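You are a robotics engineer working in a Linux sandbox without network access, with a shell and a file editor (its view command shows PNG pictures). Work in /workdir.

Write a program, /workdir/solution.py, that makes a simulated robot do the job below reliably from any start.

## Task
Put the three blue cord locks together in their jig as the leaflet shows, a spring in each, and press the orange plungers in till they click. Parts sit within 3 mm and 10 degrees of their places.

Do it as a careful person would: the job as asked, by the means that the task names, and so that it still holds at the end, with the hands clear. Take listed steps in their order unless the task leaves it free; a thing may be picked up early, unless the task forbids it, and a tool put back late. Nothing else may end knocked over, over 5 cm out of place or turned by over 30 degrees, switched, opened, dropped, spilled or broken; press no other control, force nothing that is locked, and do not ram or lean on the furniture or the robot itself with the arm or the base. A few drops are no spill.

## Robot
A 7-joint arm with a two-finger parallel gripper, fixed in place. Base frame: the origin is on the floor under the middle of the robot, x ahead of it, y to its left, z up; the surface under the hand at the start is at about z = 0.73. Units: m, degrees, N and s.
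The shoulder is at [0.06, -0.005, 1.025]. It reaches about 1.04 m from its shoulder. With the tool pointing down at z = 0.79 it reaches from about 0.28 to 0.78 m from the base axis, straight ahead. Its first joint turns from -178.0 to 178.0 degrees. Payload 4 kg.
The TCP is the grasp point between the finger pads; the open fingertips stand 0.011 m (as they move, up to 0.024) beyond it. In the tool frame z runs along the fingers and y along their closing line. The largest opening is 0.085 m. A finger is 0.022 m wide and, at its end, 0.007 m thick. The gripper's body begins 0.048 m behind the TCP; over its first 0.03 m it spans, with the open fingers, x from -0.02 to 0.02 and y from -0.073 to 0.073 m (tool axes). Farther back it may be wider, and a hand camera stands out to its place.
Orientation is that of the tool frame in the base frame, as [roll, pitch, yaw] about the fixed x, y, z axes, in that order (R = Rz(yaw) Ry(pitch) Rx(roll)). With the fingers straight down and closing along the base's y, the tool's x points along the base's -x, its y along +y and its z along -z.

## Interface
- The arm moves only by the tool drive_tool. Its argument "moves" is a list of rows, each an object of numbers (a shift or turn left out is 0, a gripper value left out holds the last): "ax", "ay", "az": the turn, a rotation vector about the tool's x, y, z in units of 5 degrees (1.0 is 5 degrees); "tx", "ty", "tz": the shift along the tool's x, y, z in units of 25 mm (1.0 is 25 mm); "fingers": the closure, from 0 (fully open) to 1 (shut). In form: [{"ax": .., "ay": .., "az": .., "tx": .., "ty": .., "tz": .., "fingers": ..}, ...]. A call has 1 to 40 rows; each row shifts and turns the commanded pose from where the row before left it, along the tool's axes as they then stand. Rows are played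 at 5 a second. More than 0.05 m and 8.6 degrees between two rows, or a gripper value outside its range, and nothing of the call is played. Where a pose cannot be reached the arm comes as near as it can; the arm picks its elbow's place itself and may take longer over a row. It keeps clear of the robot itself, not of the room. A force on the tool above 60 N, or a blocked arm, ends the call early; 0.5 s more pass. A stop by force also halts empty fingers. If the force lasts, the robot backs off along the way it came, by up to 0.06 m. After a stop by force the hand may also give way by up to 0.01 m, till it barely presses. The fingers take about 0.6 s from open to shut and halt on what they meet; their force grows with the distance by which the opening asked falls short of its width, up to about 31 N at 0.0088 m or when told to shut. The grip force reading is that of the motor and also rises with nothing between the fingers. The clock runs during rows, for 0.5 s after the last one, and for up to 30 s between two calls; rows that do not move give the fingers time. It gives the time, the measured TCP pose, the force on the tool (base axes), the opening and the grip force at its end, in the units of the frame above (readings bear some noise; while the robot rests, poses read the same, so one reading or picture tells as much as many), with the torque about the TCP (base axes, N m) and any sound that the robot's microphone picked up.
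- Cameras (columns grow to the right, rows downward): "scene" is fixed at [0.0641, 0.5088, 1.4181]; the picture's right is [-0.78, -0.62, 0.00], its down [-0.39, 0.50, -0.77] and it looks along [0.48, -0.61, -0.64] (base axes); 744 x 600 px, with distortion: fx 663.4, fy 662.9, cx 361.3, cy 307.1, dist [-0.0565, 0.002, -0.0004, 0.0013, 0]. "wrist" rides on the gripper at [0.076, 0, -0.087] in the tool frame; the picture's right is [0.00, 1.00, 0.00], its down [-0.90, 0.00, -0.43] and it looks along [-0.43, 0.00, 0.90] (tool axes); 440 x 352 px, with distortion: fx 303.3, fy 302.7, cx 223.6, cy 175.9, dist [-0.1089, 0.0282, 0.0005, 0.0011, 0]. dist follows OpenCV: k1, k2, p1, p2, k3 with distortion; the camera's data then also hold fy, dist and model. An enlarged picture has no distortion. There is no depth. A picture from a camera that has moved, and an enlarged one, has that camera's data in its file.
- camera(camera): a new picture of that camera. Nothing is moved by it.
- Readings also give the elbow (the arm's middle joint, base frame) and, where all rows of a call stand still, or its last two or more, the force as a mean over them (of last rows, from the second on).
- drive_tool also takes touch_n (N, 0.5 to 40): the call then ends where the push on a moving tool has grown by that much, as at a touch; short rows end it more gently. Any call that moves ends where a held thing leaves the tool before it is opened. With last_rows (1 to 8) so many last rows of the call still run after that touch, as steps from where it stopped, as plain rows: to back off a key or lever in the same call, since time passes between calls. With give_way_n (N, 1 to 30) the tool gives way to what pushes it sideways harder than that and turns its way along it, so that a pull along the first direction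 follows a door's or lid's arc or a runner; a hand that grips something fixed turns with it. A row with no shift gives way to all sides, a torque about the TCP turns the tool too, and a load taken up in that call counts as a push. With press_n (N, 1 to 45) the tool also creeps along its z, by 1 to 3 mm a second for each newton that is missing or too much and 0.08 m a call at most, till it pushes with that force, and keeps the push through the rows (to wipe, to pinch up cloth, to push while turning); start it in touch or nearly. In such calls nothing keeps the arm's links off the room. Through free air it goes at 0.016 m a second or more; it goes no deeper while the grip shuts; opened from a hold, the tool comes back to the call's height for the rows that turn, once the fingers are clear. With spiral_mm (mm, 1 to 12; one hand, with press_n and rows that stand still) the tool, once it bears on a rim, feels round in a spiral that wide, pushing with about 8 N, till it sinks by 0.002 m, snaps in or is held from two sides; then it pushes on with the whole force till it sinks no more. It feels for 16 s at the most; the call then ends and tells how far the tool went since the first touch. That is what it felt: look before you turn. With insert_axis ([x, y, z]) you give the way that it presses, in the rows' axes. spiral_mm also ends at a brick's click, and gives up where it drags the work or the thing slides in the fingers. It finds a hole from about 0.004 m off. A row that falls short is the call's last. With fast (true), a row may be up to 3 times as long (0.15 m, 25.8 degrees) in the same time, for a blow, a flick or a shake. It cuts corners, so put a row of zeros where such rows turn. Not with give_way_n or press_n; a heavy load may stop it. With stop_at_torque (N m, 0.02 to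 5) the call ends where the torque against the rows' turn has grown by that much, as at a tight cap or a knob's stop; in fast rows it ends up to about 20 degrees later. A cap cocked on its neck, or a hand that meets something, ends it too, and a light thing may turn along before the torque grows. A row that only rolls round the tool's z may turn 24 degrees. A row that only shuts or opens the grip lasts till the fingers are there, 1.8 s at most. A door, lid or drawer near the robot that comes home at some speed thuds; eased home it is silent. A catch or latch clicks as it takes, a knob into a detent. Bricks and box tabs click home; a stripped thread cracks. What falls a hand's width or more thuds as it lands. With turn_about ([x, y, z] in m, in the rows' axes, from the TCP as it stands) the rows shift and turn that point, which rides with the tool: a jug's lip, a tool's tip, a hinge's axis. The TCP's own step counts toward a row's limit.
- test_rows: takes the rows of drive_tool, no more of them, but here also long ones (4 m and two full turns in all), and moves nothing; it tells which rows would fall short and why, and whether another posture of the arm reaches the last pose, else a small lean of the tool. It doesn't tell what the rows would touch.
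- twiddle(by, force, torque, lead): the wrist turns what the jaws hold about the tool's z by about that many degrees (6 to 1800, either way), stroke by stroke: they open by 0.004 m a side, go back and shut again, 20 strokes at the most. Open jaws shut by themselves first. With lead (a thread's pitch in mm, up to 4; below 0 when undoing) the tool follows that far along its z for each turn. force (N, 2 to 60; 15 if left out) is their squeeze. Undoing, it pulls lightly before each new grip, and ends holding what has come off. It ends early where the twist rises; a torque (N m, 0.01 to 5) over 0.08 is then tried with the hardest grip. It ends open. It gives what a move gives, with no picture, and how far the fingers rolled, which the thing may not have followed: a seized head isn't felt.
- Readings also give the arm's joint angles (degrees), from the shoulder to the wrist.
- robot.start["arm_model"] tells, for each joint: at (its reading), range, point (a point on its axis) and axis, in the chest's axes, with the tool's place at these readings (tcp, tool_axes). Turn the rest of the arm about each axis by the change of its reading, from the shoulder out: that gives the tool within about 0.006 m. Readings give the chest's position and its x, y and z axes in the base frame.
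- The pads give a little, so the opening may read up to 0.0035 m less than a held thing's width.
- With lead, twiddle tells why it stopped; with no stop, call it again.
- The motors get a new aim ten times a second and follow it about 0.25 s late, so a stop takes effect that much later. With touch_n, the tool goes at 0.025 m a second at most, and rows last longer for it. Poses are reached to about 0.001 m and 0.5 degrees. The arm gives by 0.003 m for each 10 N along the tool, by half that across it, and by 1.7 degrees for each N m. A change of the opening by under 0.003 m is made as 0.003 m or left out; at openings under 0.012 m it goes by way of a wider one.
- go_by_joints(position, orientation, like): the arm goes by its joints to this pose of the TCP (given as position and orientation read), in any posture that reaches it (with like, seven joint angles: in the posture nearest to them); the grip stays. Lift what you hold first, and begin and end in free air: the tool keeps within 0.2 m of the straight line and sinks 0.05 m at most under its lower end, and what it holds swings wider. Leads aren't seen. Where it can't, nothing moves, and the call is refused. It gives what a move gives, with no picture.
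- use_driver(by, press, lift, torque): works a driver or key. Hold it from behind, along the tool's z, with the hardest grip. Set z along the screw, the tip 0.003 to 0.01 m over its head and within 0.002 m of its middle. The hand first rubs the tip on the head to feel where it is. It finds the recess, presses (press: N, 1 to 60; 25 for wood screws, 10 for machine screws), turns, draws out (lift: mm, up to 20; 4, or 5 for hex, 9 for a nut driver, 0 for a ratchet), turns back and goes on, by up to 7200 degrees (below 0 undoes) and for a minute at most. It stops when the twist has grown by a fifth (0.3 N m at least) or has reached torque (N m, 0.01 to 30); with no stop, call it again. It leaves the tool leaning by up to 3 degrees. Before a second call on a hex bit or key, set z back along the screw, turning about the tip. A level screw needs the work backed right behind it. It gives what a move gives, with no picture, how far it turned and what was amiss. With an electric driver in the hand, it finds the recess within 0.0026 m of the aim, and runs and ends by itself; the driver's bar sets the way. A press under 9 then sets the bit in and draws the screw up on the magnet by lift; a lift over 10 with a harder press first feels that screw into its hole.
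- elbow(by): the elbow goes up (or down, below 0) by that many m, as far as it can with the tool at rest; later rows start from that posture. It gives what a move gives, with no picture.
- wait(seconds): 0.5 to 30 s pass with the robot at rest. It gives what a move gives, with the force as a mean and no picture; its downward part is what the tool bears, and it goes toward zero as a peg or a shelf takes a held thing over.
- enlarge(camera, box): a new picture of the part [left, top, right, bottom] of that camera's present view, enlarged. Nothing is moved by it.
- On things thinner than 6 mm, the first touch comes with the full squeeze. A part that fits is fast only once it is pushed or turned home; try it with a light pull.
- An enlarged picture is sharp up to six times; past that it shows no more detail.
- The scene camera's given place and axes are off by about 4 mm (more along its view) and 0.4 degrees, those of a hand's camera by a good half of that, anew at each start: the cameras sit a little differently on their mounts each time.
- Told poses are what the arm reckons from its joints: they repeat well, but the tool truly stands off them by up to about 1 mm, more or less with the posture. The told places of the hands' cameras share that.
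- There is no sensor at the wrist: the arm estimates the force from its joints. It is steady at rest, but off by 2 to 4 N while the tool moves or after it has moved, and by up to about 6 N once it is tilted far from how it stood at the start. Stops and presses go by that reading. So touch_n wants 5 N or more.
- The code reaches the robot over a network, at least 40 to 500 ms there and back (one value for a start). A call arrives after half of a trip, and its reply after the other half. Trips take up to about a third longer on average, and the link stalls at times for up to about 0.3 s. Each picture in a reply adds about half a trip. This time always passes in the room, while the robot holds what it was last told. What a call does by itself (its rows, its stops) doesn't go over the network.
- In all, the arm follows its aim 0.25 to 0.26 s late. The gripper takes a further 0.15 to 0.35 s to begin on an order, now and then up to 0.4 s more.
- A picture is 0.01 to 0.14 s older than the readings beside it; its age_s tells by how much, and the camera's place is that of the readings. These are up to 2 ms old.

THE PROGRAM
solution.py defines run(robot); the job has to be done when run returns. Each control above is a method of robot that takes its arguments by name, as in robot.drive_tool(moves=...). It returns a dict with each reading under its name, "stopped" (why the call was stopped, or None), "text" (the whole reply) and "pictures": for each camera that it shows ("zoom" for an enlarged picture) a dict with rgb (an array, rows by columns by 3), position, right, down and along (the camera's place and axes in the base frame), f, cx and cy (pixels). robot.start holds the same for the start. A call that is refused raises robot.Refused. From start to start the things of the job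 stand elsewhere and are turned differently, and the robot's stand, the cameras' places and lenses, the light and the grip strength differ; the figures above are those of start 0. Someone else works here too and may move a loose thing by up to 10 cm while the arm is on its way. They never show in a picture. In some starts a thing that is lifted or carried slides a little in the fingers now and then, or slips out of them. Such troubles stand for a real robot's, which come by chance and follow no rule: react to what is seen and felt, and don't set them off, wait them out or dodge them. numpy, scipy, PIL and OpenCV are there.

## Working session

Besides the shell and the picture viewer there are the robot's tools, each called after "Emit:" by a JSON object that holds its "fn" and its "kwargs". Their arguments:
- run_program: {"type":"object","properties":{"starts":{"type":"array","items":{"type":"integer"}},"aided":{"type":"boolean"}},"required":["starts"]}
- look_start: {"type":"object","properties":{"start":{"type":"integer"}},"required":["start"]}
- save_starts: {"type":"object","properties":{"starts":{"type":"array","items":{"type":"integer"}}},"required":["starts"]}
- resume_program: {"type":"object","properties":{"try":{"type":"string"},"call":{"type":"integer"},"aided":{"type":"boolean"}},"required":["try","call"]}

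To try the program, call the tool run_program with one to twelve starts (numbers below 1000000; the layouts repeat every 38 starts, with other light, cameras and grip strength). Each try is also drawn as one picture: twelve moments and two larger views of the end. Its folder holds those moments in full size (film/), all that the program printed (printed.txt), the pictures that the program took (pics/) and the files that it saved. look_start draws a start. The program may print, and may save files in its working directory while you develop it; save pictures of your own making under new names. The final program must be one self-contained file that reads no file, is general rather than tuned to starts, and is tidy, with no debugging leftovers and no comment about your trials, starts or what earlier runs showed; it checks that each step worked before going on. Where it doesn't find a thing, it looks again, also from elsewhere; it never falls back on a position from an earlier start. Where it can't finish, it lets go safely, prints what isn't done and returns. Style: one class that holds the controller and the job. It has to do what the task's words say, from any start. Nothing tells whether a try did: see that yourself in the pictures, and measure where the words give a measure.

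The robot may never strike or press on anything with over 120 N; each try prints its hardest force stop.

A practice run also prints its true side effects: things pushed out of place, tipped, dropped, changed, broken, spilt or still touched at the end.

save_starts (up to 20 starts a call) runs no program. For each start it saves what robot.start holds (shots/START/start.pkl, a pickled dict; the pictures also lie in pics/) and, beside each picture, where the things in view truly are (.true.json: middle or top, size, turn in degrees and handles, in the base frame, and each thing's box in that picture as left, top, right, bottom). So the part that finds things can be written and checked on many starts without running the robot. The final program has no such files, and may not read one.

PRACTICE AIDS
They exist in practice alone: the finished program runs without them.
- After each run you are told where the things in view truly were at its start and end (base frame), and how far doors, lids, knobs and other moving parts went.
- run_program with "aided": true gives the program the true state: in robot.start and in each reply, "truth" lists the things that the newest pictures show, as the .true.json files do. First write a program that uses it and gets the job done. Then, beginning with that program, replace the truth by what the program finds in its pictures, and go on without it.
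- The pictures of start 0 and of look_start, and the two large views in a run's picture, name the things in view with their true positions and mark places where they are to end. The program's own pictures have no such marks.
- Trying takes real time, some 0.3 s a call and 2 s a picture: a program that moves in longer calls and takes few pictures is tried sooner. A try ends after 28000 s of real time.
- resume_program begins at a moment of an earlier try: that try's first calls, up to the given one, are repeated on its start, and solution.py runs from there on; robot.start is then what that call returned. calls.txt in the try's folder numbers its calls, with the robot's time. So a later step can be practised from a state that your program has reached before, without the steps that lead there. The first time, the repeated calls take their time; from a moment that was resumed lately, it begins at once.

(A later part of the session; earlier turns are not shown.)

View /tmp/m.png

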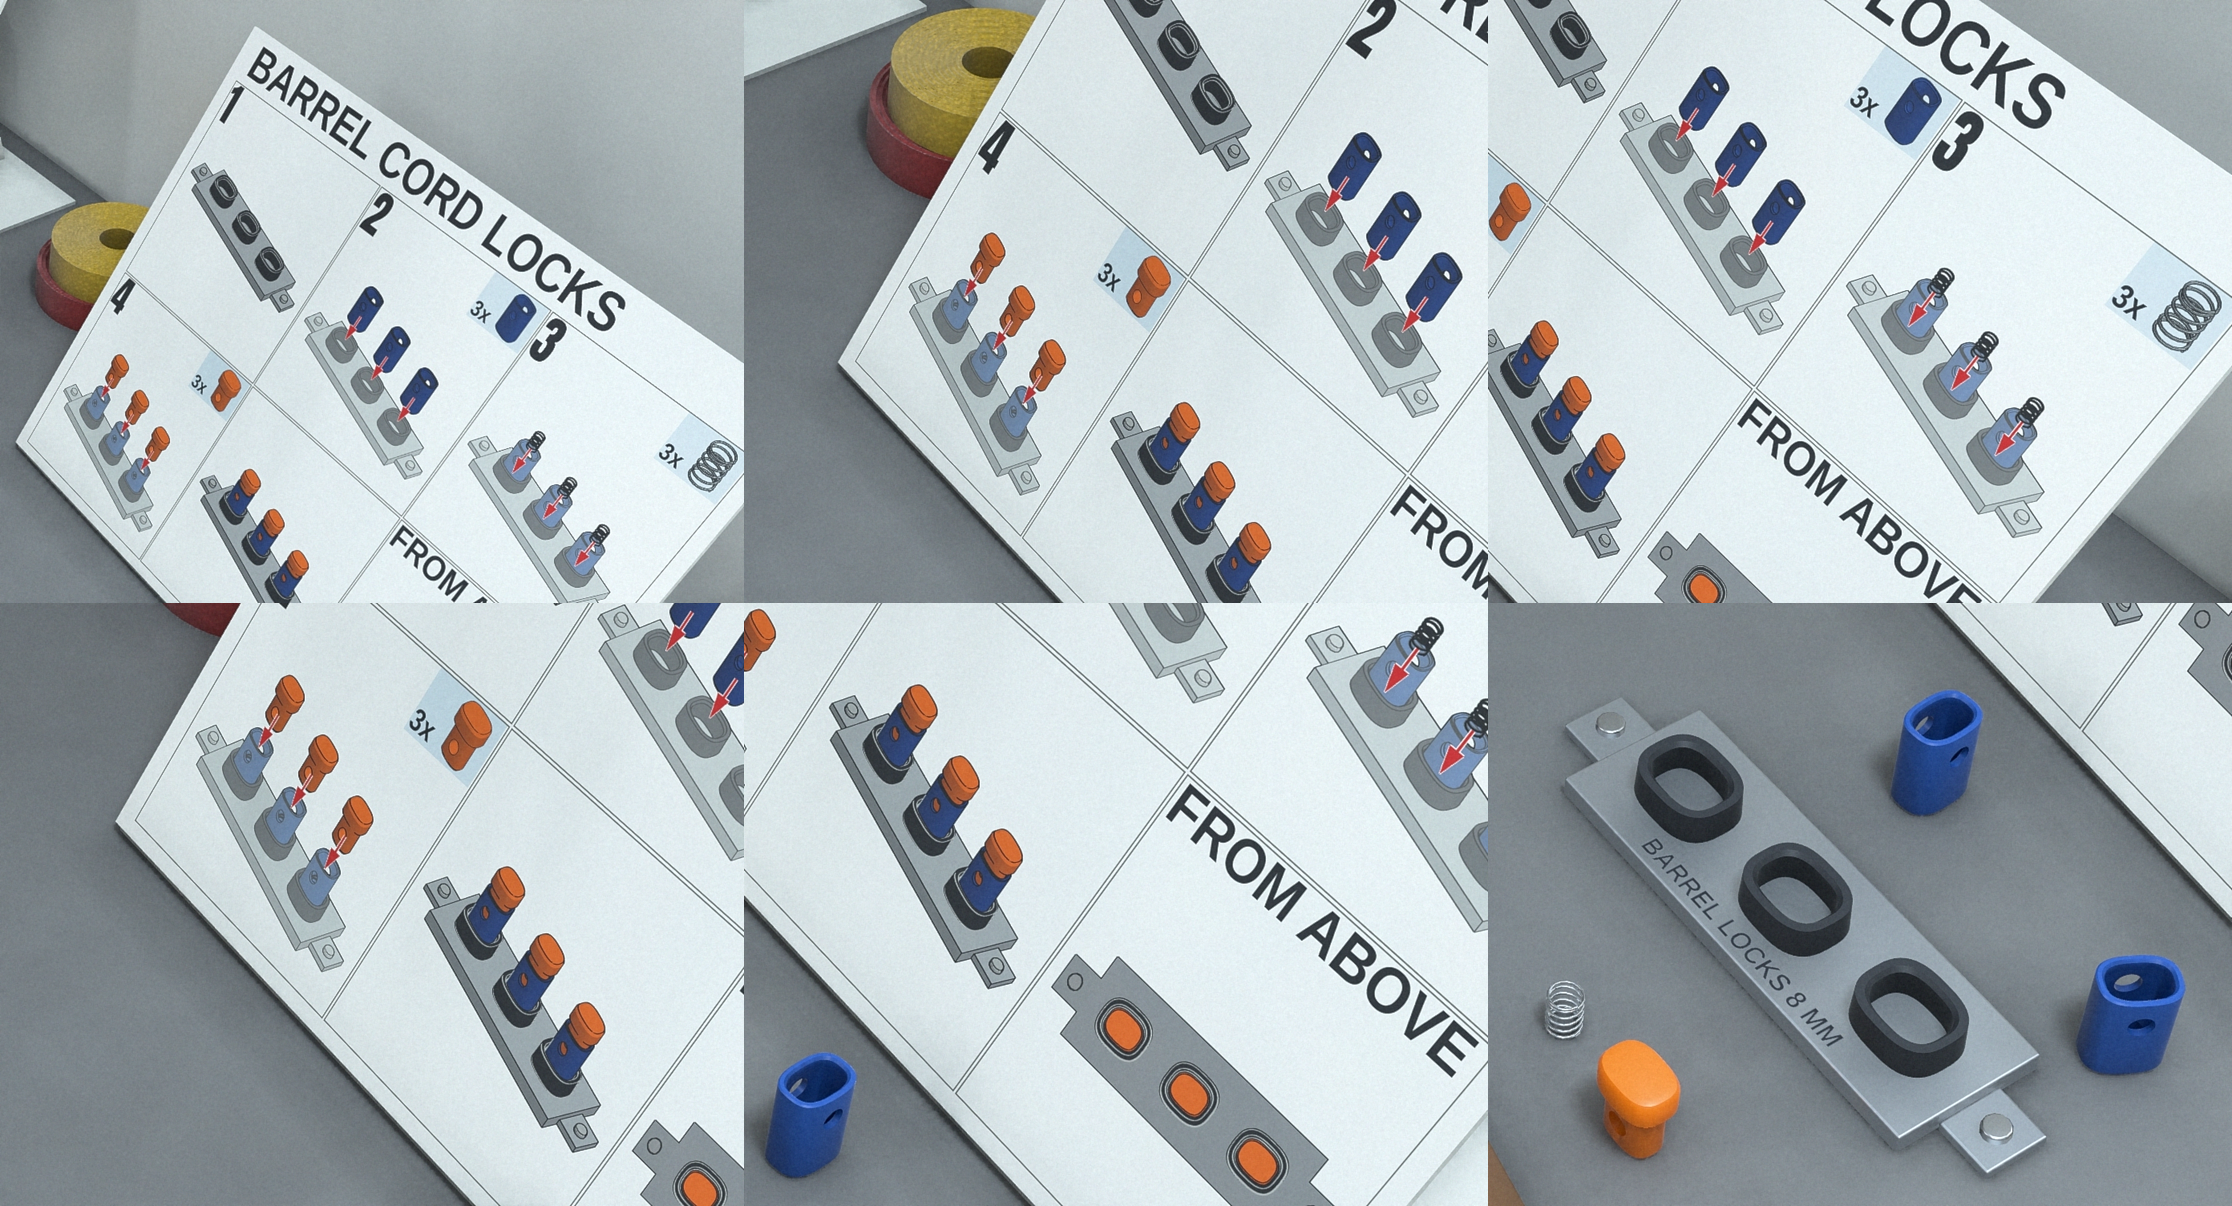

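```bash
cd /workdir; mkdir -p dev; python3 -c "
import json
for i in (1,10,32,33,6,11,12,29):
    t=json.load(open(f'shots/{i}/pics/000_scene.true.json'))['things']
    for x in t:
        if (i==1 and 'lea' in x['name']) or ('spring' in x['name'] and (x['tilt'] or x['foot_top_z'][0]!=0.73)): print(i,x)
names={}
for i in range(38):
  for c in ('scene','wrist'):
    for x in json.load(open(f'shots/{i}/pics/000_{c}.true.json'))['things']:
        names.setdefault(x['name'],x)
for n,x in names.items(): print(n,x['centre'],x['size'],x['yaw'])
"
cat > dev/lib.py <<'EOF'
import numpy as np, pickle, os
from scipy.spatial.transform import Rotation as Rot
np.set_printoptions(precision=4,suppress=True,linewidth=160)
def tool(yaw, tilt=0.):
    """yaw: heading of the tool x axis (camera side); tilt about tool y"""
    return (Rot.from_euler('z',yaw,degrees=True)*Rot.from_euler('x',180,degrees=True)*Rot.from_euler('y',tilt,degrees=True)).as_matrix()
class Dev:
    def __init__(s,robot):
        s.r=robot; s.take(robot.start); s.f=0.; s.log=[]
    def take(s,r):
        if 'position' in r:
            s.last=r; s.p=np.array(r['position']); s.R=Rot.from_euler('xyz',r['orientation'],degrees=True).as_matrix()
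        return r
    def rows(s,p,R,step=0.045,ang=8.,p0=None,R0=None):
        p0=s.p if p0 is None else p0; R0=s.R if R0 is None else R0
        rv=Rot.from_matrix(R0.T@R).as_rotvec(degrees=True)
        n=max(1,int(np.ceil(np.linalg.norm(p-p0)/step)),int(np.ceil(np.linalg.norm(rv)/ang)))
        out=[];Rc=R0
        for i in range(n):
            t=Rc.T@(p-p0)/n/0.025; a=rv/n/5
            out.append(dict(tx=t[0],ty=t[1],tz=t[2],ax=a[0],ay=a[1],az=a[2]))
            Rc=Rc@Rot.from_rotvec(rv/n,degrees=True).as_matrix()
        return [{k:float(v) for k,v in o.items()} for o in out]
    def go(s,p,R=None,step=0.045,quiet=False,fingers=None,**kw):
        p=np.array(p,float); R=s.R if R is None else R
        rows=s.rows(p,R,step)
        if fingers is not None: rows[0]['fingers']=fingers
        for i in range(0,len(rows),40):
            r=s.take(s.r.drive_tool(moves=rows[i:i+40],**kw))
        if not quiet: print('go',p,'err mm',(s.p-p)*1000,'deg',Rot.from_matrix(R.T@s.R).as_rotvec(degrees=True),r['stopped'],r['joint angles'],'F',r['contact_force'],'w',r['width'],r['grip_force'],'t',r['time'],s.extra(r))
        return r
    def extra(s,r):
        known=('time','position','orientation','contact_force','wrist_torque','width','grip_force','joint angles','elbow','joints allow','chest')
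        return [l for l in r['text'].split('\n') if not l.startswith(known)]
    def grip(s,f,n=1):
        r=s.take(s.r.drive_tool(moves=[{'fingers':f}]*n)); print('grip',f,r['width'],r['grip_force'],r['contact_force'],r['time'],s.extra(r)); return r
    def cam(s,name):
        if name=='scene': return s.r.start['pictures']['scene']
        c=s.r.start['pictures']['wrist']; R0=Rot.from_euler('xyz',s.r.start['orientation'],degrees=True).as_matrix()
        M=s.R@R0.T
        return dict(c,position=s.p+M@(c['position']-s.r.start['position']),right=M@c['right'],down=M@c['down'],along=M@c['along'])
    def zoom(s,name,P,size,tag=''):
        c=s.cam(name); d=np.array(P)-c['position']; z=d@c['along']; x=d@c['right']/z; y=d@c['down']/z
        k=c['dist']; r2=x*x+y*y; g=1+k[0]*r2+k[1]*r2*r2
        u=c['cx']+c['f']*x*g; v=c['cy']+c['fy']*y*g; h=c['f']*size/2/z
        H,W=c['rgb'].shape[:2]
        box=[int(max(0,u-h*1.25)),int(max(0,v-h)),int(min(W,u+h*1.25)),int(min(H,v+h))]
        r=s.r.enlarge(camera=name,box=box); pic=r['pictures']['zoom']
        s.log.append(dict(tag=tag,pic=pic,p=s.p,R=s.R,P=np.array(P),box=box,cam=name,width=s.last['width'],truth=r.get('truth')))
        return pic
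    def full(s,name,tag=''):
        r=s.r.camera(camera=name); pic=r['pictures'][name]
        s.log.append(dict(tag=tag,pic=pic,p=s.p,R=s.R,cam=name,width=s.last['width'],truth=r.get('truth')))
        return pic
    def save(s,n='log.pkl'):
        pickle.dump(s.log,open(n,'wb'))
EOF
cat > dev/mont.py <<'EOF'
import sys,glob
from PIL import Image, ImageDraw
def mont(fs,out='/tmp/m.png',cols=4,w=440,h=352):
    rows=(len(fs)+cols-1)//cols
    W=Image.new('RGB',(w*cols,h*rows))
    for i,f in enumerate(fs):
        m=Image.open(f).convert('RGB') if isinstance(f,str) else Image.fromarray(f)
        if m.size!=(w,h): 
            s=min(w/m.size[0],h/m.size[1]); m=m.resize((int(m.size[0]*s),int(m.size[1]*s)),Image.LANCZOS)
        if isinstance(f,str): ImageDraw.Draw(m).text((3,3),f.split('/')[-1][:-4],fill=(255,255,0))
        W.paste(m,((i%cols)*w,(i//cols)*h))
    W.save(out)
if __name__=='__main__':
    d=sys.argv[1]; fs=sorted(glob.glob(d+'/pics/*.png'))
    a=int(sys.argv[2]) if len(sys.argv)>2 else 2; b=int(sys.argv[3]) if len(sys.argv)>3 else 100
    print(len(fs)); mont(fs[a:b],cols=int(sys.argv[4]) if len(sys.argv)>4 else 4)
EOF
cat > solution.py <<'EOF'
import sys; sys.path.insert(0,'/workdir/dev')
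from lib import *
def run(robot):
    d=Dev(robot)
    print(robot.test_rows(moves=d.rows(d.p,tool(90),ang=400))['text'])
    print(robot.test_rows(moves=d.rows(d.p,tool(-90),ang=400))['text'])
    B=np.array([0.58,0.182,0.748]); S=np.array([0.57,-0.058,0.738]); P=np.array([0.487,0.083,0.746]); J=np.array([0.622,-0.02,0.74])
    R=tool(-90) if robot.start['joint angles'][6]<0 else tool(90)
    R=tool(-90)
    for name,X in (('B',B),('P',P),('S',S)):
        d.go(X+[0,0,0.07]-R@[0.076,0,0],R); d.zoom('wrist',X,0.04,name)
        d.go(X+[0,0,0.055],R); d.zoom('wrist',X,0.045,name)
    d.go(J+[0,0,0.1],R); d.full('wrist'); d.zoom('wrist',J,0.06,'J')
    d.go(J+[0,0,0.1],R); d.go(J+[0,0,0.1],R); d.go(J+[0.0005,0,0.1],R);d.go(J+[0.001,0,0.1],R)
    for f in (0.3,0.5,0.6,0.7,0.8,1.0):
        d.grip(f)
        if f in (0.5,0.7,1.0): d.full('wrist'); d.zoom('scene',d.p+[0,0,0.05],0.22)
    d.save()
EOF
```

```text
1 {'name': 'barrel lock leaflet', 'centre': [0.881, 0.095, 0.863], 'size': [0.42, 0.193, 0.265], 'yaw': -95.0, 'tilt': 0, 'foot_top_z': [0.73, 0.995], 'box': [427, 5, 748, 384]}
10 {'name': 'barrel spring', 'centre': [0.662, -0.143, 0.736], 'size': [0.012, 0.012, 0.016], 'yaw': -5.0, 'tilt': 90, 'foot_top_z': [0.728, 0.743], 'box': [353, 331, 363, 339]}
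32 {'name': 'barrel spring', 'centre': [0.583, -0.113, 0.736], 'size': [0.012, 0.012, 0.016], 'yaw': 81.0, 'tilt': 90, 'foot_top_z': [0.728, 0.743], 'box': [436, 381, 451, 393]}
33 {'name': 'barrel spring', 'centre': [0.709, 0.164, 0.744], 'size': [0.012, 0.012, 0.016], 'yaw': 178.0, 'tilt': 90, 'foot_top_z': [0.736, 0.751], 'box': [298, 387, 313, 401]}
6 {'name': 'barrel spring', 'centre': [0.779, 0.02, 0.746], 'size': [0.012, 0.012, 0.016], 'yaw': 166.0, 'tilt': 0, 'foot_top_z': [0.738, 0.754], 'box': [287, 331, 296, 343]}
11 {'name': 'barrel spring', 'centre': [0.585, 0.138, 0.746], 'size': [0.012, 0.012, 0.016], 'yaw': 41.0, 'tilt': 0, 'foot_top_z': [0.738, 0.754], 'box': [326, 335, 334, 348]}
12 {'name': 'barrel spring', 'centre': [0.63, -0.096, 0.746], 'size': [0.012, 0.012, 0.016], 'yaw': 52.0, 'tilt': 0, 'foot_top_z': [0.738, 0.754], 'box': [505, 352, 515, 367]}
29 {'name': 'barrel spring', 'centre': [0.605, 0.005, 0.746], 'size': [0.012, 0.012, 0.016], 'yaw': 106.0, 'tilt': 0, 'foot_top_z': [0.738, 0.754], 'box': [443, 339, 453, 353]}
lock barrel [0.506, -0.167, 0.748] [0.026, 0.019, 0.036] -35.0
barrel spring [0.414, 0.177, 0.738] [0.012, 0.012, 0.016] -148.0
barrel plunger [0.444, -0.184, 0.746] [0.026, 0.019, 0.032] -6.0
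peg block [0.478, -0.02, 0.739] [0.13, 0.04, 0.019] -90.0
red buckle socket [0.633, 0.448, 0.736] [0.046, 0.013, 0.05] -82.0
black buckle clip [0.511, 0.524, 0.736] [0.046, 0.013, 0.06] -102.0
yellow buckle clip [0.606, 0.531, 0.736] [0.046, 0.013, 0.06] -80.0
green buckle socket [0.723, 0.532, 0.736] [0.046, 0.013, 0.05] -96.0
barrel lock leaflet [0.881, 0.095, 0.863] [0.42, 0.193, 0.265] -95.0
yellow cord toggle [0.503, 0.635, 0.747] [0.019, 0.019, 0.034] -40.0
box of eyelets [0.918, -0.165, 0.83] [0.075, 0.11, 0.04] -91.0
```

Emit:
{"fn": "run_program", "kwargs": {"starts": [1]}}

```text
start 1: the program crashed; ended at 7 s after 8 calls; force stops 0; side effects: none; picture: runs/005_start1/film.png
truly, at the start (base frame, m): lock barrel middle [0.58, 0.182, 0.748], turned -125.0 degrees; barrel spring middle [0.57, -0.058, 0.738], turned -62.0 degrees; lock barrel middle [0.711, -0.063, 0.748], turned -29.0 degrees; barrel spring middle [0.475, 0.008, 0.738], turned -141.0 degrees; lock barrel middle [0.731, 0.05, 0.748], turned 4.0 degrees; barrel spring middle [0.575, 0.038, 0.738], turned -89.0 degrees; barrel plunger middle [0.548, -0.188, 0.746], turned -98.0 degrees; barrel plunger middle [0.569, -0.006, 0.746], turned -90.0 degrees; barrel plunger middle [0.487, 0.083, 0.746], turned 12.0 degrees; red buckle socket middle [0.633, 0.448, 0.736], turned -82.0 degrees; black buckle clip middle [0.511, 0.524, 0.736], turned -102.0 degrees; yellow buckle clip middle [0.606, 0.531, 0.736], turned -80.0 degrees; peg block middle [0.502, -0.019, 0.739], turned -100.0 degrees; green buckle socket middle [0.723, 0.532, 0.736], turned -96.0 degrees; barrel lock leaflet middle [0.881, 0.095, 0.863], turned -95.0 degrees; yellow cord toggle middle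 [0.503, 0.635, 0.747], turned -40.0 degrees
truly, at the end (base frame, m): lock barrel middle [0.58, 0.182, 0.748], turned -125.0 degrees; barrel spring middle [0.57, -0.058, 0.738], turned -62.0 degrees; lock barrel middle [0.711, -0.063, 0.748], turned -29.0 degrees; barrel spring middle [0.475, 0.008, 0.738], turned -141.0 degrees; lock barrel middle [0.731, 0.05, 0.748], turned 4.0 degrees; barrel spring middle [0.575, 0.038, 0.738], turned -89.0 degrees; barrel plunger middle [0.548, -0.188, 0.746], turned -98.0 degrees; barrel plunger middle [0.569, -0.006, 0.746], turned -90.0 degrees; barrel plunger middle [0.487, 0.083, 0.746], turned 12.0 degrees; red buckle socket middle [0.633, 0.448, 0.736], turned -82.0 degrees; yellow buckle clip middle [0.606, 0.531, 0.736], turned -80.0 degrees; black buckle clip middle [0.511, 0.524, 0.736], turned -102.0 degrees; peg block middle [0.502, -0.019, 0.739], turned -100.0 degrees; barrel lock leaflet middle [0.881, 0.095, 0.863], turned -95.0 degrees; yellow cord toggle middle [0.503, 0.635, 0.747], turned -40.0 degrees; yellow webbing roll middle [0.968, 0.415, 0.767], turned 0.0 degrees
every row is in reach
would fall short: row 1 (row 1: joint 6, 7 at its end (1 is at the shoulder); short by 0.001 m and 19.0 degrees; another posture of the arm reaches the last pose)
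go [0.58  0.258 0.818] err mm [-10.    5.9  38.7] deg [ 0.02   -0.0987 22.9   ] None [-1.2, 84.5, -105.5, 72.4, 89.4, 106.2, 175.1] F [-0.4, -0.2, 0.0] w 0.0852 0.1 t 3.7 ['out of reach, approached as far as the arm can: row 10 (row 10: joint 7 at its end (1 is at the shoulder); short by 0.013 m and 8.0 degrees)']
go [0.58  0.182 0.803] err mm [-10.2  78.5  52.6] deg [ 0.  -0.  22.9] None [-1.4, 85.0, -106.2, 72.9, 90.0, 106.9, 175.0] F [-0.7, 1.6, -1.6] w 0.0852 0.1 t 5.0 ['out of reach, approached as far as the arm can: row 1 (row 1: joint 7 at its end (1 is at the shoulder); short by 0.03 m and 8.0 degrees)']
go [0.487 0.159 0.816] err mm [79.4 97.  37. ] deg [ 0.1179 -0.0797 21.9001] None [-2.3, 85.2, -106.1, 74.4, 89.8, 106.7, 175.2] F [0.8, 0.3, 0.7] w 0.0852 0.0 t 6.2 ['out of reach, approached as far as the arm can: row 1 (row 1: joint 7 at its end (1 is at the shoulder); short by 0.028 m and 5.0 degrees)']
Traceback (most recent call last):
  File "solution.py", line 11, in run
    d.go(X+[0,0,0.07]-R@[0.076,0,0],R); d.zoom('wrist',X,0.04,name)
                                        ~~~~~~^^^^^^^^^^^^^^^^^^^^^
  File "/workdir/dev/lib.py", line 48, in zoom
    r=s.r.enlarge(camera=name,box=box); pic=r['pictures']['zoom']
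Refused: -182 is not a number from 0 to 352
```

```bash
cd /workdir; sed -i '/^    R=tool(-90)$/d; /test_rows/d' solution.py
```

```text
(no output)
```

Emit:
{"fn": "run_program", "kwargs": {"starts": [1]}}

```text
start 1: the program ran to its end; ended at 28 s after 31 calls; force stops 0; side effects: none; picture: runs/006_start1/film.png
truly, at the start (base frame, m): lock barrel middle [0.58, 0.182, 0.748], turned -125.0 degrees; barrel spring middle [0.57, -0.058, 0.738], turned -62.0 degrees; lock barrel middle [0.711, -0.063, 0.748], turned -29.0 degrees; barrel spring middle [0.475, 0.008, 0.738], turned -141.0 degrees; lock barrel middle [0.731, 0.05, 0.748], turned 4.0 degrees; barrel spring middle [0.575, 0.038, 0.738], turned -89.0 degrees; barrel plunger middle [0.548, -0.188, 0.746], turned -98.0 degrees; barrel plunger middle [0.569, -0.006, 0.746], turned -90.0 degrees; barrel plunger middle [0.487, 0.083, 0.746], turned 12.0 degrees; red buckle socket middle [0.633, 0.448, 0.736], turned -82.0 degrees; black buckle clip middle [0.511, 0.524, 0.736], turned -102.0 degrees; yellow buckle clip middle [0.606, 0.531, 0.736], turned -80.0 degrees; peg block middle [0.502, -0.019, 0.739], turned -100.0 degrees; green buckle socket middle [0.723, 0.532, 0.736], turned -96.0 degrees; barrel lock leaflet middle [0.881, 0.095, 0.863], turned -95.0 degrees; yellow cord toggle middle [0.503, 0.635, 0.747], turned -40.0 degrees
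truly, at the end (base frame, m): lock barrel middle [0.58, 0.182, 0.748], turned -125.0 degrees; barrel spring middle [0.57, -0.058, 0.738], turned -62.0 degrees; lock barrel middle [0.711, -0.063, 0.748], turned -29.0 degrees; barrel spring middle [0.475, 0.008, 0.738], turned -141.0 degrees; lock barrel middle [0.731, 0.05, 0.748], turned 4.0 degrees; barrel spring middle [0.575, 0.038, 0.738], turned -89.0 degrees; barrel plunger middle [0.548, -0.188, 0.746], turned -98.0 degrees; barrel plunger middle [0.569, -0.006, 0.746], turned -90.0 degrees; barrel plunger middle [0.487, 0.083, 0.746], turned 12.0 degrees; peg block middle [0.502, -0.019, 0.739], turned -100.0 degrees; barrel lock leaflet middle [0.881, 0.095, 0.863], turned -95.0 degrees; box of d rings middle [0.968, -0.182, 0.83], turned -87.0 degrees; box of cord ends middle [0.968, -0.182, 0.79], turned -92.0 degrees; box of barrels middle [0.968, -0.182, 0.75], turned -90.0 degrees
go [0.58  0.106 0.818] err mm [ 0.3  0.7 -0.1] deg [-0.0002 -0.2    -0.1   ] None [8.5, 43.9, -5.1, 86.1, 4.9, 50.2, 74.8] F [0.2, 1.7, 1.0] w 0.0852 0.1 t 3.1 []
go [0.58  0.182 0.803] err mm [ 0.1 -0.9  0.5] deg [ 0.2    -0.2     0.0003] None [17.0, 47.2, -3.7, 82.0, 3.6, 51.1, 68.2] F [1.4, 0.1, 0.3] w 0.0852 0.0 t 4.5 []
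go [0.487 0.007 0.816] err mm [-0.5  0.8 -1.4] deg [-0.2996  0.5003 -0.0987] None [-4.2, 34.2, -6.8, 108.7, 5.5, 37.0, 84.4] F [0.8, 0.5, -0.1] w 0.0852 0.1 t 6.6 []
go [0.487 0.083 0.801] err mm [ 1.3 -0.6 -0.6] deg [ 0.1    -0.1     0.0001] None [8.0, 36.7, -4.0, 107.0, 4.2, 36.6, 75.4] F [-0.1, -0.4, -0.1] w 0.0852 0.1 t 8.0 []
go [ 0.57  -0.134  0.808] err mm [-1.  -0.3  0.2] deg [0.1997 0.2003 0.1997] None [-19.2, 44.5, -7.0, 87.4, 6.3, 48.7, 99.8] F [-1.4, 1.3, 0.4] w 0.0852 0.0 t 10.3 []
go [ 0.57  -0.058  0.793] err mm [-0.7 -0.2  0.4] deg [-0.3   -0.4   -0.001] None [-9.6, 44.1, -5.1, 91.8, 5.6, 43.9, 91.9] F [0.0, -0.6, -0.1] w 0.0852 0.1 t 11.8 []
go [ 0.622 -0.02   0.84 ] err mm [ 0.   0.1 -0.6] deg [ 0.2 -0.  -0. ] None [-5.2, 45.7, -5.6, 77.5, 4.8, 57.2, 88.6] F [-0.7, 0.8, -1.3] w 0.0852 0.0 t 13.2 []
go [ 0.622 -0.02   0.84 ] err mm [-0.1  0.   0.5] deg [0.0999 0.1001 0.0999] None [-5.3, 45.5, -5.7, 77.5, 4.7, 57.2, 88.7] F [0.2, 1.1, -0.7] w 0.0852 0.0 t 14.8 []
go [ 0.622 -0.02   0.84 ] err mm [ 0.   0.2 -0.4] deg [0.0999 0.1001 0.0999] None [-5.3, 45.6, -5.7, 77.5, 4.7, 57.1, 88.7] F [-0.9, 0.1, -1.3] w 0.0852 0.0 t 15.8 []
go [ 0.6225 -0.02    0.84  ] err mm [-0.1 -0.3  0.4] deg [-0.3    -0.2    -0.0005] None [-5.2, 45.4, -5.6, 77.9, 4.9, 56.6, 88.5] F [-0.6, -0.8, 0.1] w 0.0852 0.0 t 16.7 []
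go [ 0.623 -0.02   0.84 ] err mm [ 0.3  0.3 -0.5] deg [ 0.1003  0.0997 -0.4001] None [-5.4, 45.8, -5.9, 77.2, 4.9, 57.3, 89.1] F [-0.4, -1.6, 0.8] w 0.0852 0.1 t 17.6 []
grip 0.3 0.0604 0.1 [-0.3, -1.5, 0.7] 18.9 ['mean force: [-0.4, -1.39, 0.73]']
grip 0.5 0.0424 0.0 [-0.4, -1.3, 0.8] 20.2 ['mean force: [-0.39, -1.38, 0.72]']
grip 0.6 0.0344 0.0 [-0.5, -1.5, 0.8] 22.1 ['mean force: [-0.4, -1.38, 0.73]']
grip 0.7 0.0252 0.0 [-0.3, -1.5, 0.7] 23.6 ['mean force: [-0.4, -1.38, 0.74]']
grip 0.8 0.0172 0.1 [-0.4, -1.4, 0.8] 25.4 ['mean force: [-0.4, -1.4, 0.76]']
grip 1.0 0.0 24.1 [-0.4, -1.4, 0.8] 26.9 ['mean force: [-0.42, -1.37, 0.76]']
```

```bash
cd /workdir; ls . runs/006_start1; python3 dev/mont.py runs/006_start1
```

```text
.:
dev
pics
runs
shots
solution.py
start0

runs/006_start1:
calls.txt
film
film.png
log.pkl
pics
printed.txt
solution.py
16
```

View /tmp/m.png

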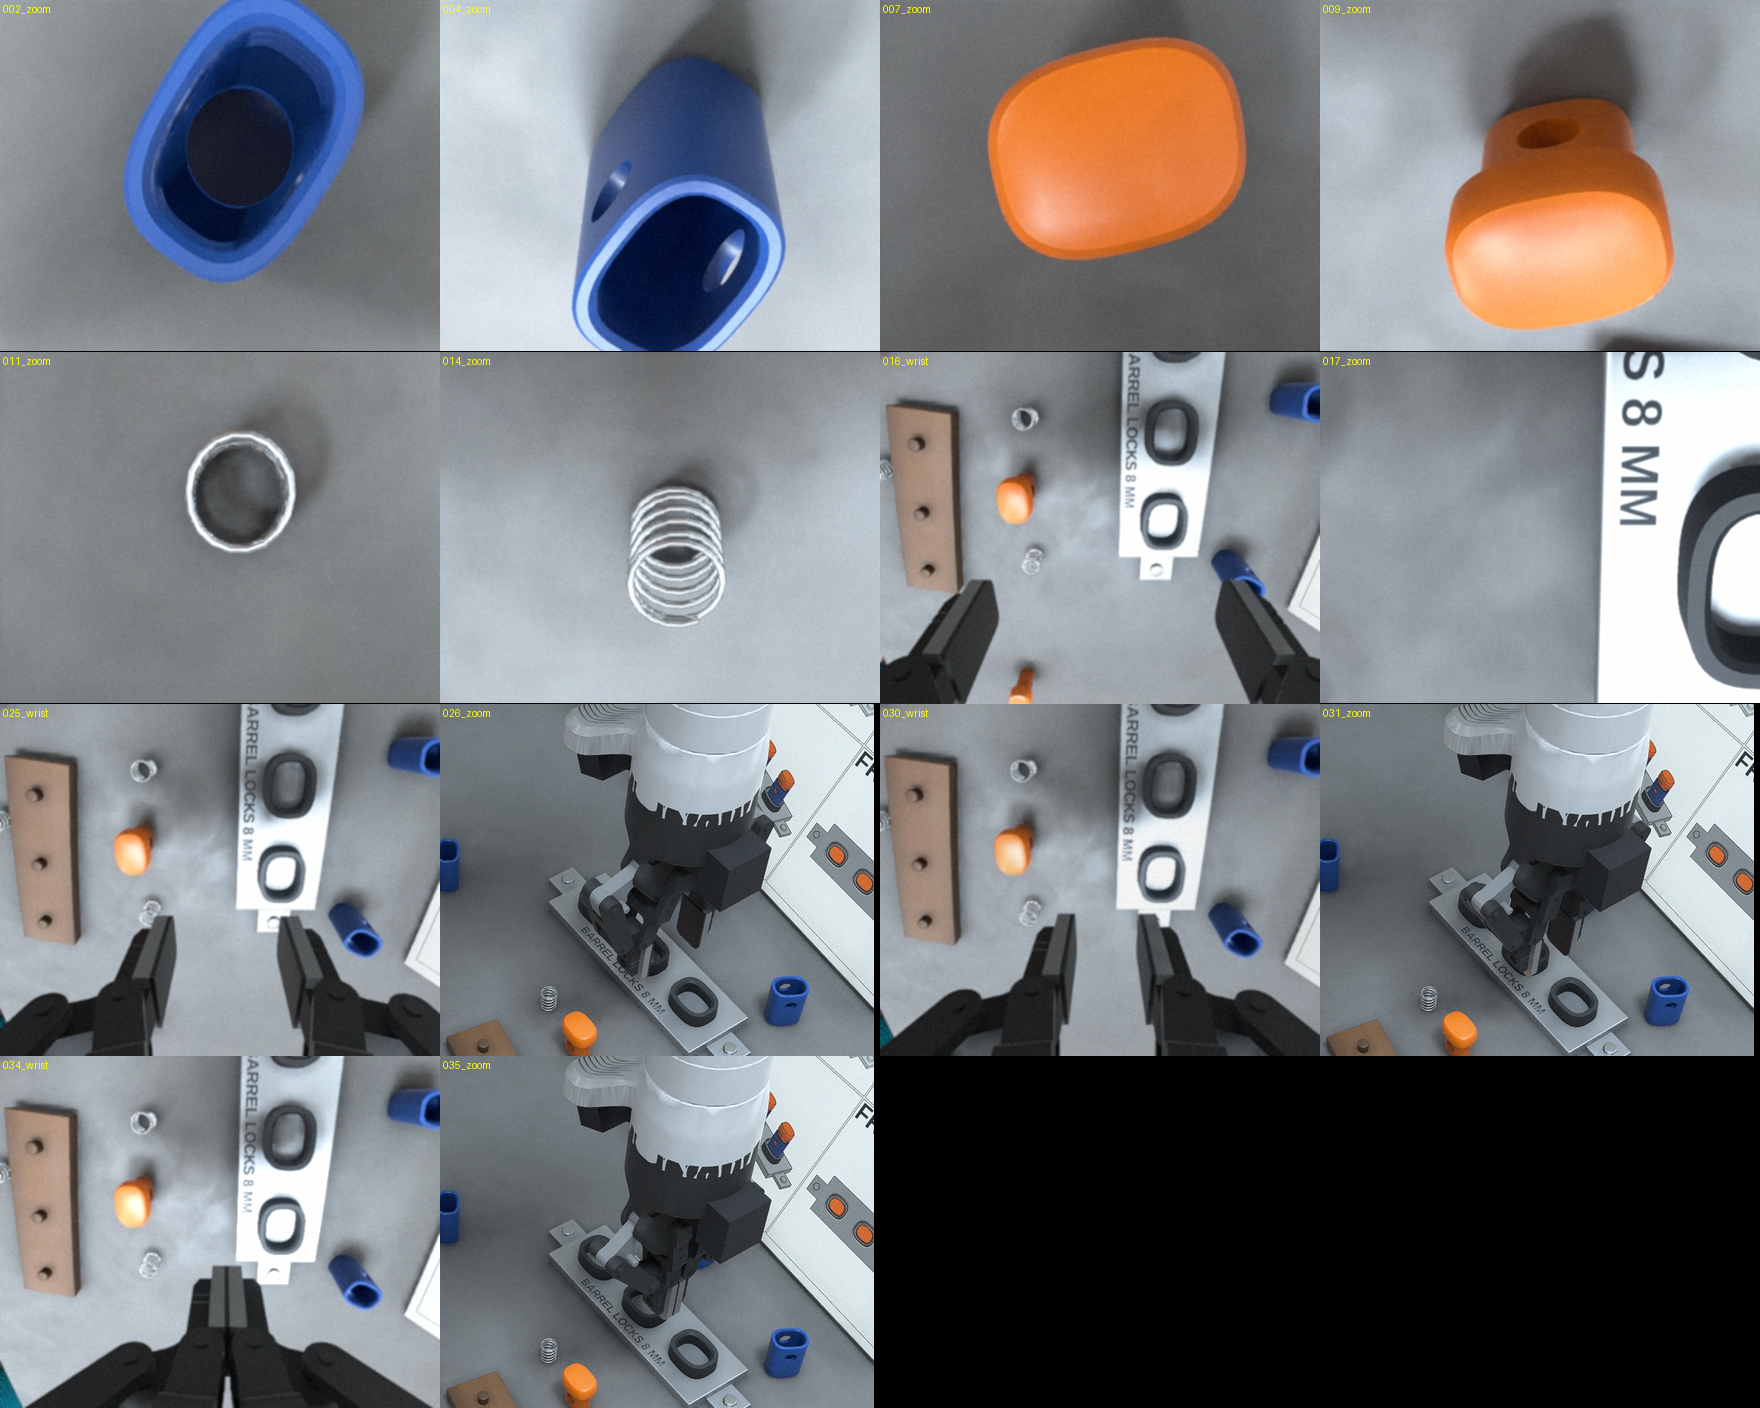

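```bash
cd /workdir; cat >> dev/lib.py <<'EOF'
def bp(c,u,v,z):
    x=(u-c['cx'])/c['f']; y=(v-c['cy'])/c.get('fy',c['f'])
    d=np.array(c['along'])+x*np.array(c['right'])+y*np.array(c['down'])
    return np.array(c['position'])+d*(z-c['position'][2])/d[2]
def campose(X,dist,yaw,tilt,off=0):
    """tool pose so that X is on the camera axis (off: degrees above the axis)"""
    R=tool(yaw,tilt); a=np.radians(25.6-off)
    return np.array(X)-R@(np.array([0.076,0,-0.087])+dist*np.array([-np.sin(a),0,np.cos(a)])),R
EOF
python3 -c "
import sys; sys.path.insert(0,'dev')
from lib import *
d=pickle.load(open('shots/0/start.pkl','rb'))
for u,v in ((319,192),(357,192),(395,192)): print(bp(d['pictures']['wrist'],u,v,0.75))
for t in (-20,20): print(t,tool(0,t))
"
cat > solution.py <<'EOF'
import sys; sys.path.insert(0,'/workdir/dev')
from lib import *
def run(robot):
    d=Dev(robot)
    B=np.array([0.436,0.082,0.748]); S=np.array([0.414,0.177,0.738]); P=np.array([0.444,-0.184,0.746]); J=np.array([0.618,-0.02,0.745])
    d.go([0.5,-0.1,0.95],tool(-90))
    for yaw,tilt,dist in ((-90,0,0.24),(-90,25,0.24),(-45,0,0.24),(0,0,0.24),(0,25,0.24),(45,0,0.24),(90,0,0.24),(90,25,0.24),(140,0,0.24),(140,-25,0.26),(90,-25,0.26)):
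        d.go(*campose(J,dist,yaw,tilt,8),quiet=True); d.zoom('wrist',J,0.15,'Jall')
        for k in (-1,0,1): d.zoom('wrist',J+[0,0.046*k,0],0.05,'J%d'%k)
    for name,X,sz in (('S',S,0.03),('B',B,0.05),('P',P,0.05)):
        d.go([X[0],X[1],0.9],tool(90),quiet=True)
        for yaw,tilt,dist in ((90,-30,0.2),(90,25,0.2),(90,12,0.2),(45,0,0.19),(0,0,0.19),(0,-35,0.2),(-45,0,0.19),(-90,0,0.19),(-90,-35,0.2),(-90,0,0.22),(0,0,0.22)):
            r=d.go(*campose(X,dist,yaw,tilt,3),quiet=True); 
            if d.extra(r): print(name,yaw,tilt,d.extra(r))
            d.zoom('wrist',X,sz,name)
    d.go([0.55,0,0.85],tool(90))
    for i in range(3):
        r=d.take(robot.drive_tool(moves=[{}])); print('zero',r['position'],r['orientation'])
    for i in range(8):
        r=d.take(robot.drive_tool(moves=[{'tx':0.0002/0.025}])); print('0.2mm',r['position'],r['orientation'])
    for i in range(4):
        r=d.take(robot.drive_tool(moves=[{'tz':0.002/0.025},{},{}])); print('2mm',r['position'],r['orientation'])
    for i in range(3):
        r=d.take(robot.wait(seconds=1)); print('wait',r['position'],r['orientation'])
    d.save()
EOF
```

```text
[ 0.6005 -0.0808  0.75  ]
[ 0.6005 -0.0303  0.75  ]
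[0.6005 0.0201 0.75  ]
-20 [[ 0.9397  0.     -0.342 ]
 [-0.     -1.     -0.    ]
 [-0.342   0.     -0.9397]]
20 [[ 0.9397  0.      0.342 ]
 [ 0.     -1.     -0.    ]
 [ 0.342   0.     -0.9397]]
```

```bash
cd /workdir; sed -i 's/J=np.array(\[0.618,-0.02,0.745\])/J=np.array([0.6005,-0.03,0.745])/; s/0.046\*k/0.05*k/' solution.py
```

```text
(no output)
```

Emit:
{"fn": "run_program", "kwargs": {"starts": [0]}}

```text
start 0: the program ran to its end; ended at 147 s after 144 calls; force stops 0; side effects: none; picture: runs/007_start0/film.png
truly, at the start (base frame, m): lock barrel middle [0.506, -0.167, 0.748], turned -35.0 degrees; barrel spring middle [0.414, 0.177, 0.738], turned -148.0 degrees; lock barrel middle [0.558, -0.113, 0.748], turned -114.0 degrees; barrel spring middle [0.612, -0.134, 0.738], turned 106.0 degrees; lock barrel middle [0.436, 0.082, 0.748], turned -65.0 degrees; barrel spring middle [0.676, 0.129, 0.738], turned 3.0 degrees; barrel plunger middle [0.444, -0.184, 0.746], turned -6.0 degrees; barrel plunger middle [0.685, -0.096, 0.746], turned 70.0 degrees; barrel plunger middle [0.58, -0.192, 0.746], turned 39.0 degrees; peg block middle [0.478, -0.02, 0.739], turned -90.0 degrees
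truly, at the end (base frame, m): lock barrel middle [0.484, -0.255, 0.748], turned -30.0 degrees; barrel spring middle [0.414, 0.177, 0.738], turned -148.0 degrees; lock barrel middle [0.558, -0.113, 0.748], turned -114.0 degrees; barrel spring middle [0.612, -0.134, 0.738], turned 106.0 degrees; lock barrel middle [0.436, 0.082, 0.748], turned -65.0 degrees; barrel spring middle [0.676, 0.129, 0.738], turned 3.0 degrees; barrel plunger middle [0.444, -0.184, 0.746], turned -6.0 degrees; barrel plunger middle [0.685, -0.096, 0.746], turned 70.0 degrees; barrel plunger middle [0.58, -0.192, 0.746], turned 39.0 degrees; peg block middle [0.478, -0.02, 0.739], turned -90.0 degrees; barrel lock leaflet middle [0.832, 0.048, 0.863], turned -93.0 degrees; red buckle socket middle [0.583, 0.398, 0.736], turned -82.0 degrees; box of d rings middle [0.918, -0.232, 0.83], turned -87.0 degrees; box of cord ends middle [0.918, -0.232, 0.79], turned -92.0 degrees
go [ 0.5  -0.1   0.95] err mm [-0.4 -0.6 -1.5] deg [-0.1001 -0.0999 -0.1001] None [-1.7, 24.8, 16.5, 94.3, -7.9, 62.2, -69.4] F [-1.3, -0.2, 0.0] w 0.0853 0.0 t 3.0 []
go [0.55 0.   0.85] err mm [0.6 0.  1.1] deg [-0.3     0.2     0.0005] None [-2.0, 36.4, -2.6, 93.9, 1.7, 49.5, 88.8] F [-1.2, -0.8, -0.7] w 0.0853 0.0 t 126.0 []
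zero [0.5505, -0.0003, 0.8515] [179.6, -0.3, 89.8]
zero [0.5505, -0.0003, 0.8514] [179.6, -0.3, 89.8]
zero [0.5505, -0.0003, 0.8514] [179.6, -0.3, 89.8]
0.2mm [0.5505, -0.0003, 0.8514] [179.6, -0.3, 89.8]
0.2mm [0.5505, -0.0003, 0.8514] [179.6, -0.3, 89.8]
0.2mm [0.5512, 0.0007, 0.8517] [179.6, -0.3, 89.8]
0.2mm [0.5511, 0.0006, 0.8516] [179.6, -0.3, 89.8]
0.2mm [0.5506, 0.0016, 0.8516] [179.6, -0.3, 89.8]
0.2mm [0.5506, 0.0015, 0.8517] [179.6, -0.3, 89.8]
0.2mm [0.5506, 0.0014, 0.8516] [179.6, -0.3, 89.8]
0.2mm [0.5506, 0.0014, 0.8516] [179.6, -0.3, 89.8]
2mm [0.5508, 0.0015, 0.8495] [179.6, -0.3, 89.8]
2mm [0.5506, 0.0015, 0.8476] [179.6, -0.3, 89.8]
2mm [0.5511, 0.0014, 0.8449] [179.6, -0.3, 89.8]
2mm [0.551, 0.0014, 0.8431] [179.6, -0.3, 89.8]
wait [0.551, 0.0014, 0.8432] [179.6, -0.3, 89.8]
wait [0.551, 0.0014, 0.8432] [179.6, -0.3, 89.8]
wait [0.551, 0.0014, 0.8432] [179.6, -0.3, 89.8]
```

```bash
cd /workdir; python3 -c "
import sys,pickle; sys.path.insert(0,'dev')
from mont import mont
L=pickle.load(open('runs/007_start0/log.pkl','rb'))
print([(i,l['tag']) for i,l in enumerate(L)])
mont([L[i]['pic']['rgb'] for i in (0,2,6,14,18,40,42,  44,45,49,51,  55,56,57,60,63,  66,67,71,74)],cols=5)
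"
```

```text
[(0, 'Jall'), (1, 'J-1'), (2, 'J0'), (3, 'J1'), (4, 'Jall'), (5, 'J-1'), (6, 'J0'), (7, 'J1'), (8, 'Jall'), (9, 'J-1'), (10, 'J0'), (11, 'J1'), (12, 'Jall'), (13, 'J-1'), (14, 'J0'), (15, 'J1'), (16, 'Jall'), (17, 'J-1'), (18, 'J0'), (19, 'J1'), (20, 'Jall'), (21, 'J-1'), (22, 'J0'), (23, 'J1'), (24, 'Jall'), (25, 'J-1'), (26, 'J0'), (27, 'J1'), (28, 'Jall'), (29, 'J-1'), (30, 'J0'), (31, 'J1'), (32, 'Jall'), (33, 'J-1'), (34, 'J0'), (35, 'J1'), (36, 'Jall'), (37, 'J-1'), (38, 'J0'), (39, 'J1'), (40, 'Jall'), (41, 'J-1'), (42, 'J0'), (43, 'J1'), (44, 'S'), (45, 'S'), (46, 'S'), (47, 'S'), (48, 'S'), (49, 'S'), (50, 'S'), (51, 'S'), (52, 'S'), (53, 'S'), (54, 'S'), (55, 'B'), (56, 'B'), (57, 'B'), (58, 'B'), (59, 'B'), (60, 'B'), (61, 'B'), (62, 'B'), (63, 'B'), (64, 'B'), (65, 'B'), (66, 'P'), (67, 'P'), (68, 'P'), (69, 'P'), (70, 'P'), (71, 'P'), (72, 'P'), (73, 'P'), (74, 'P'), (75, 'P'), (76, 'P')]
```

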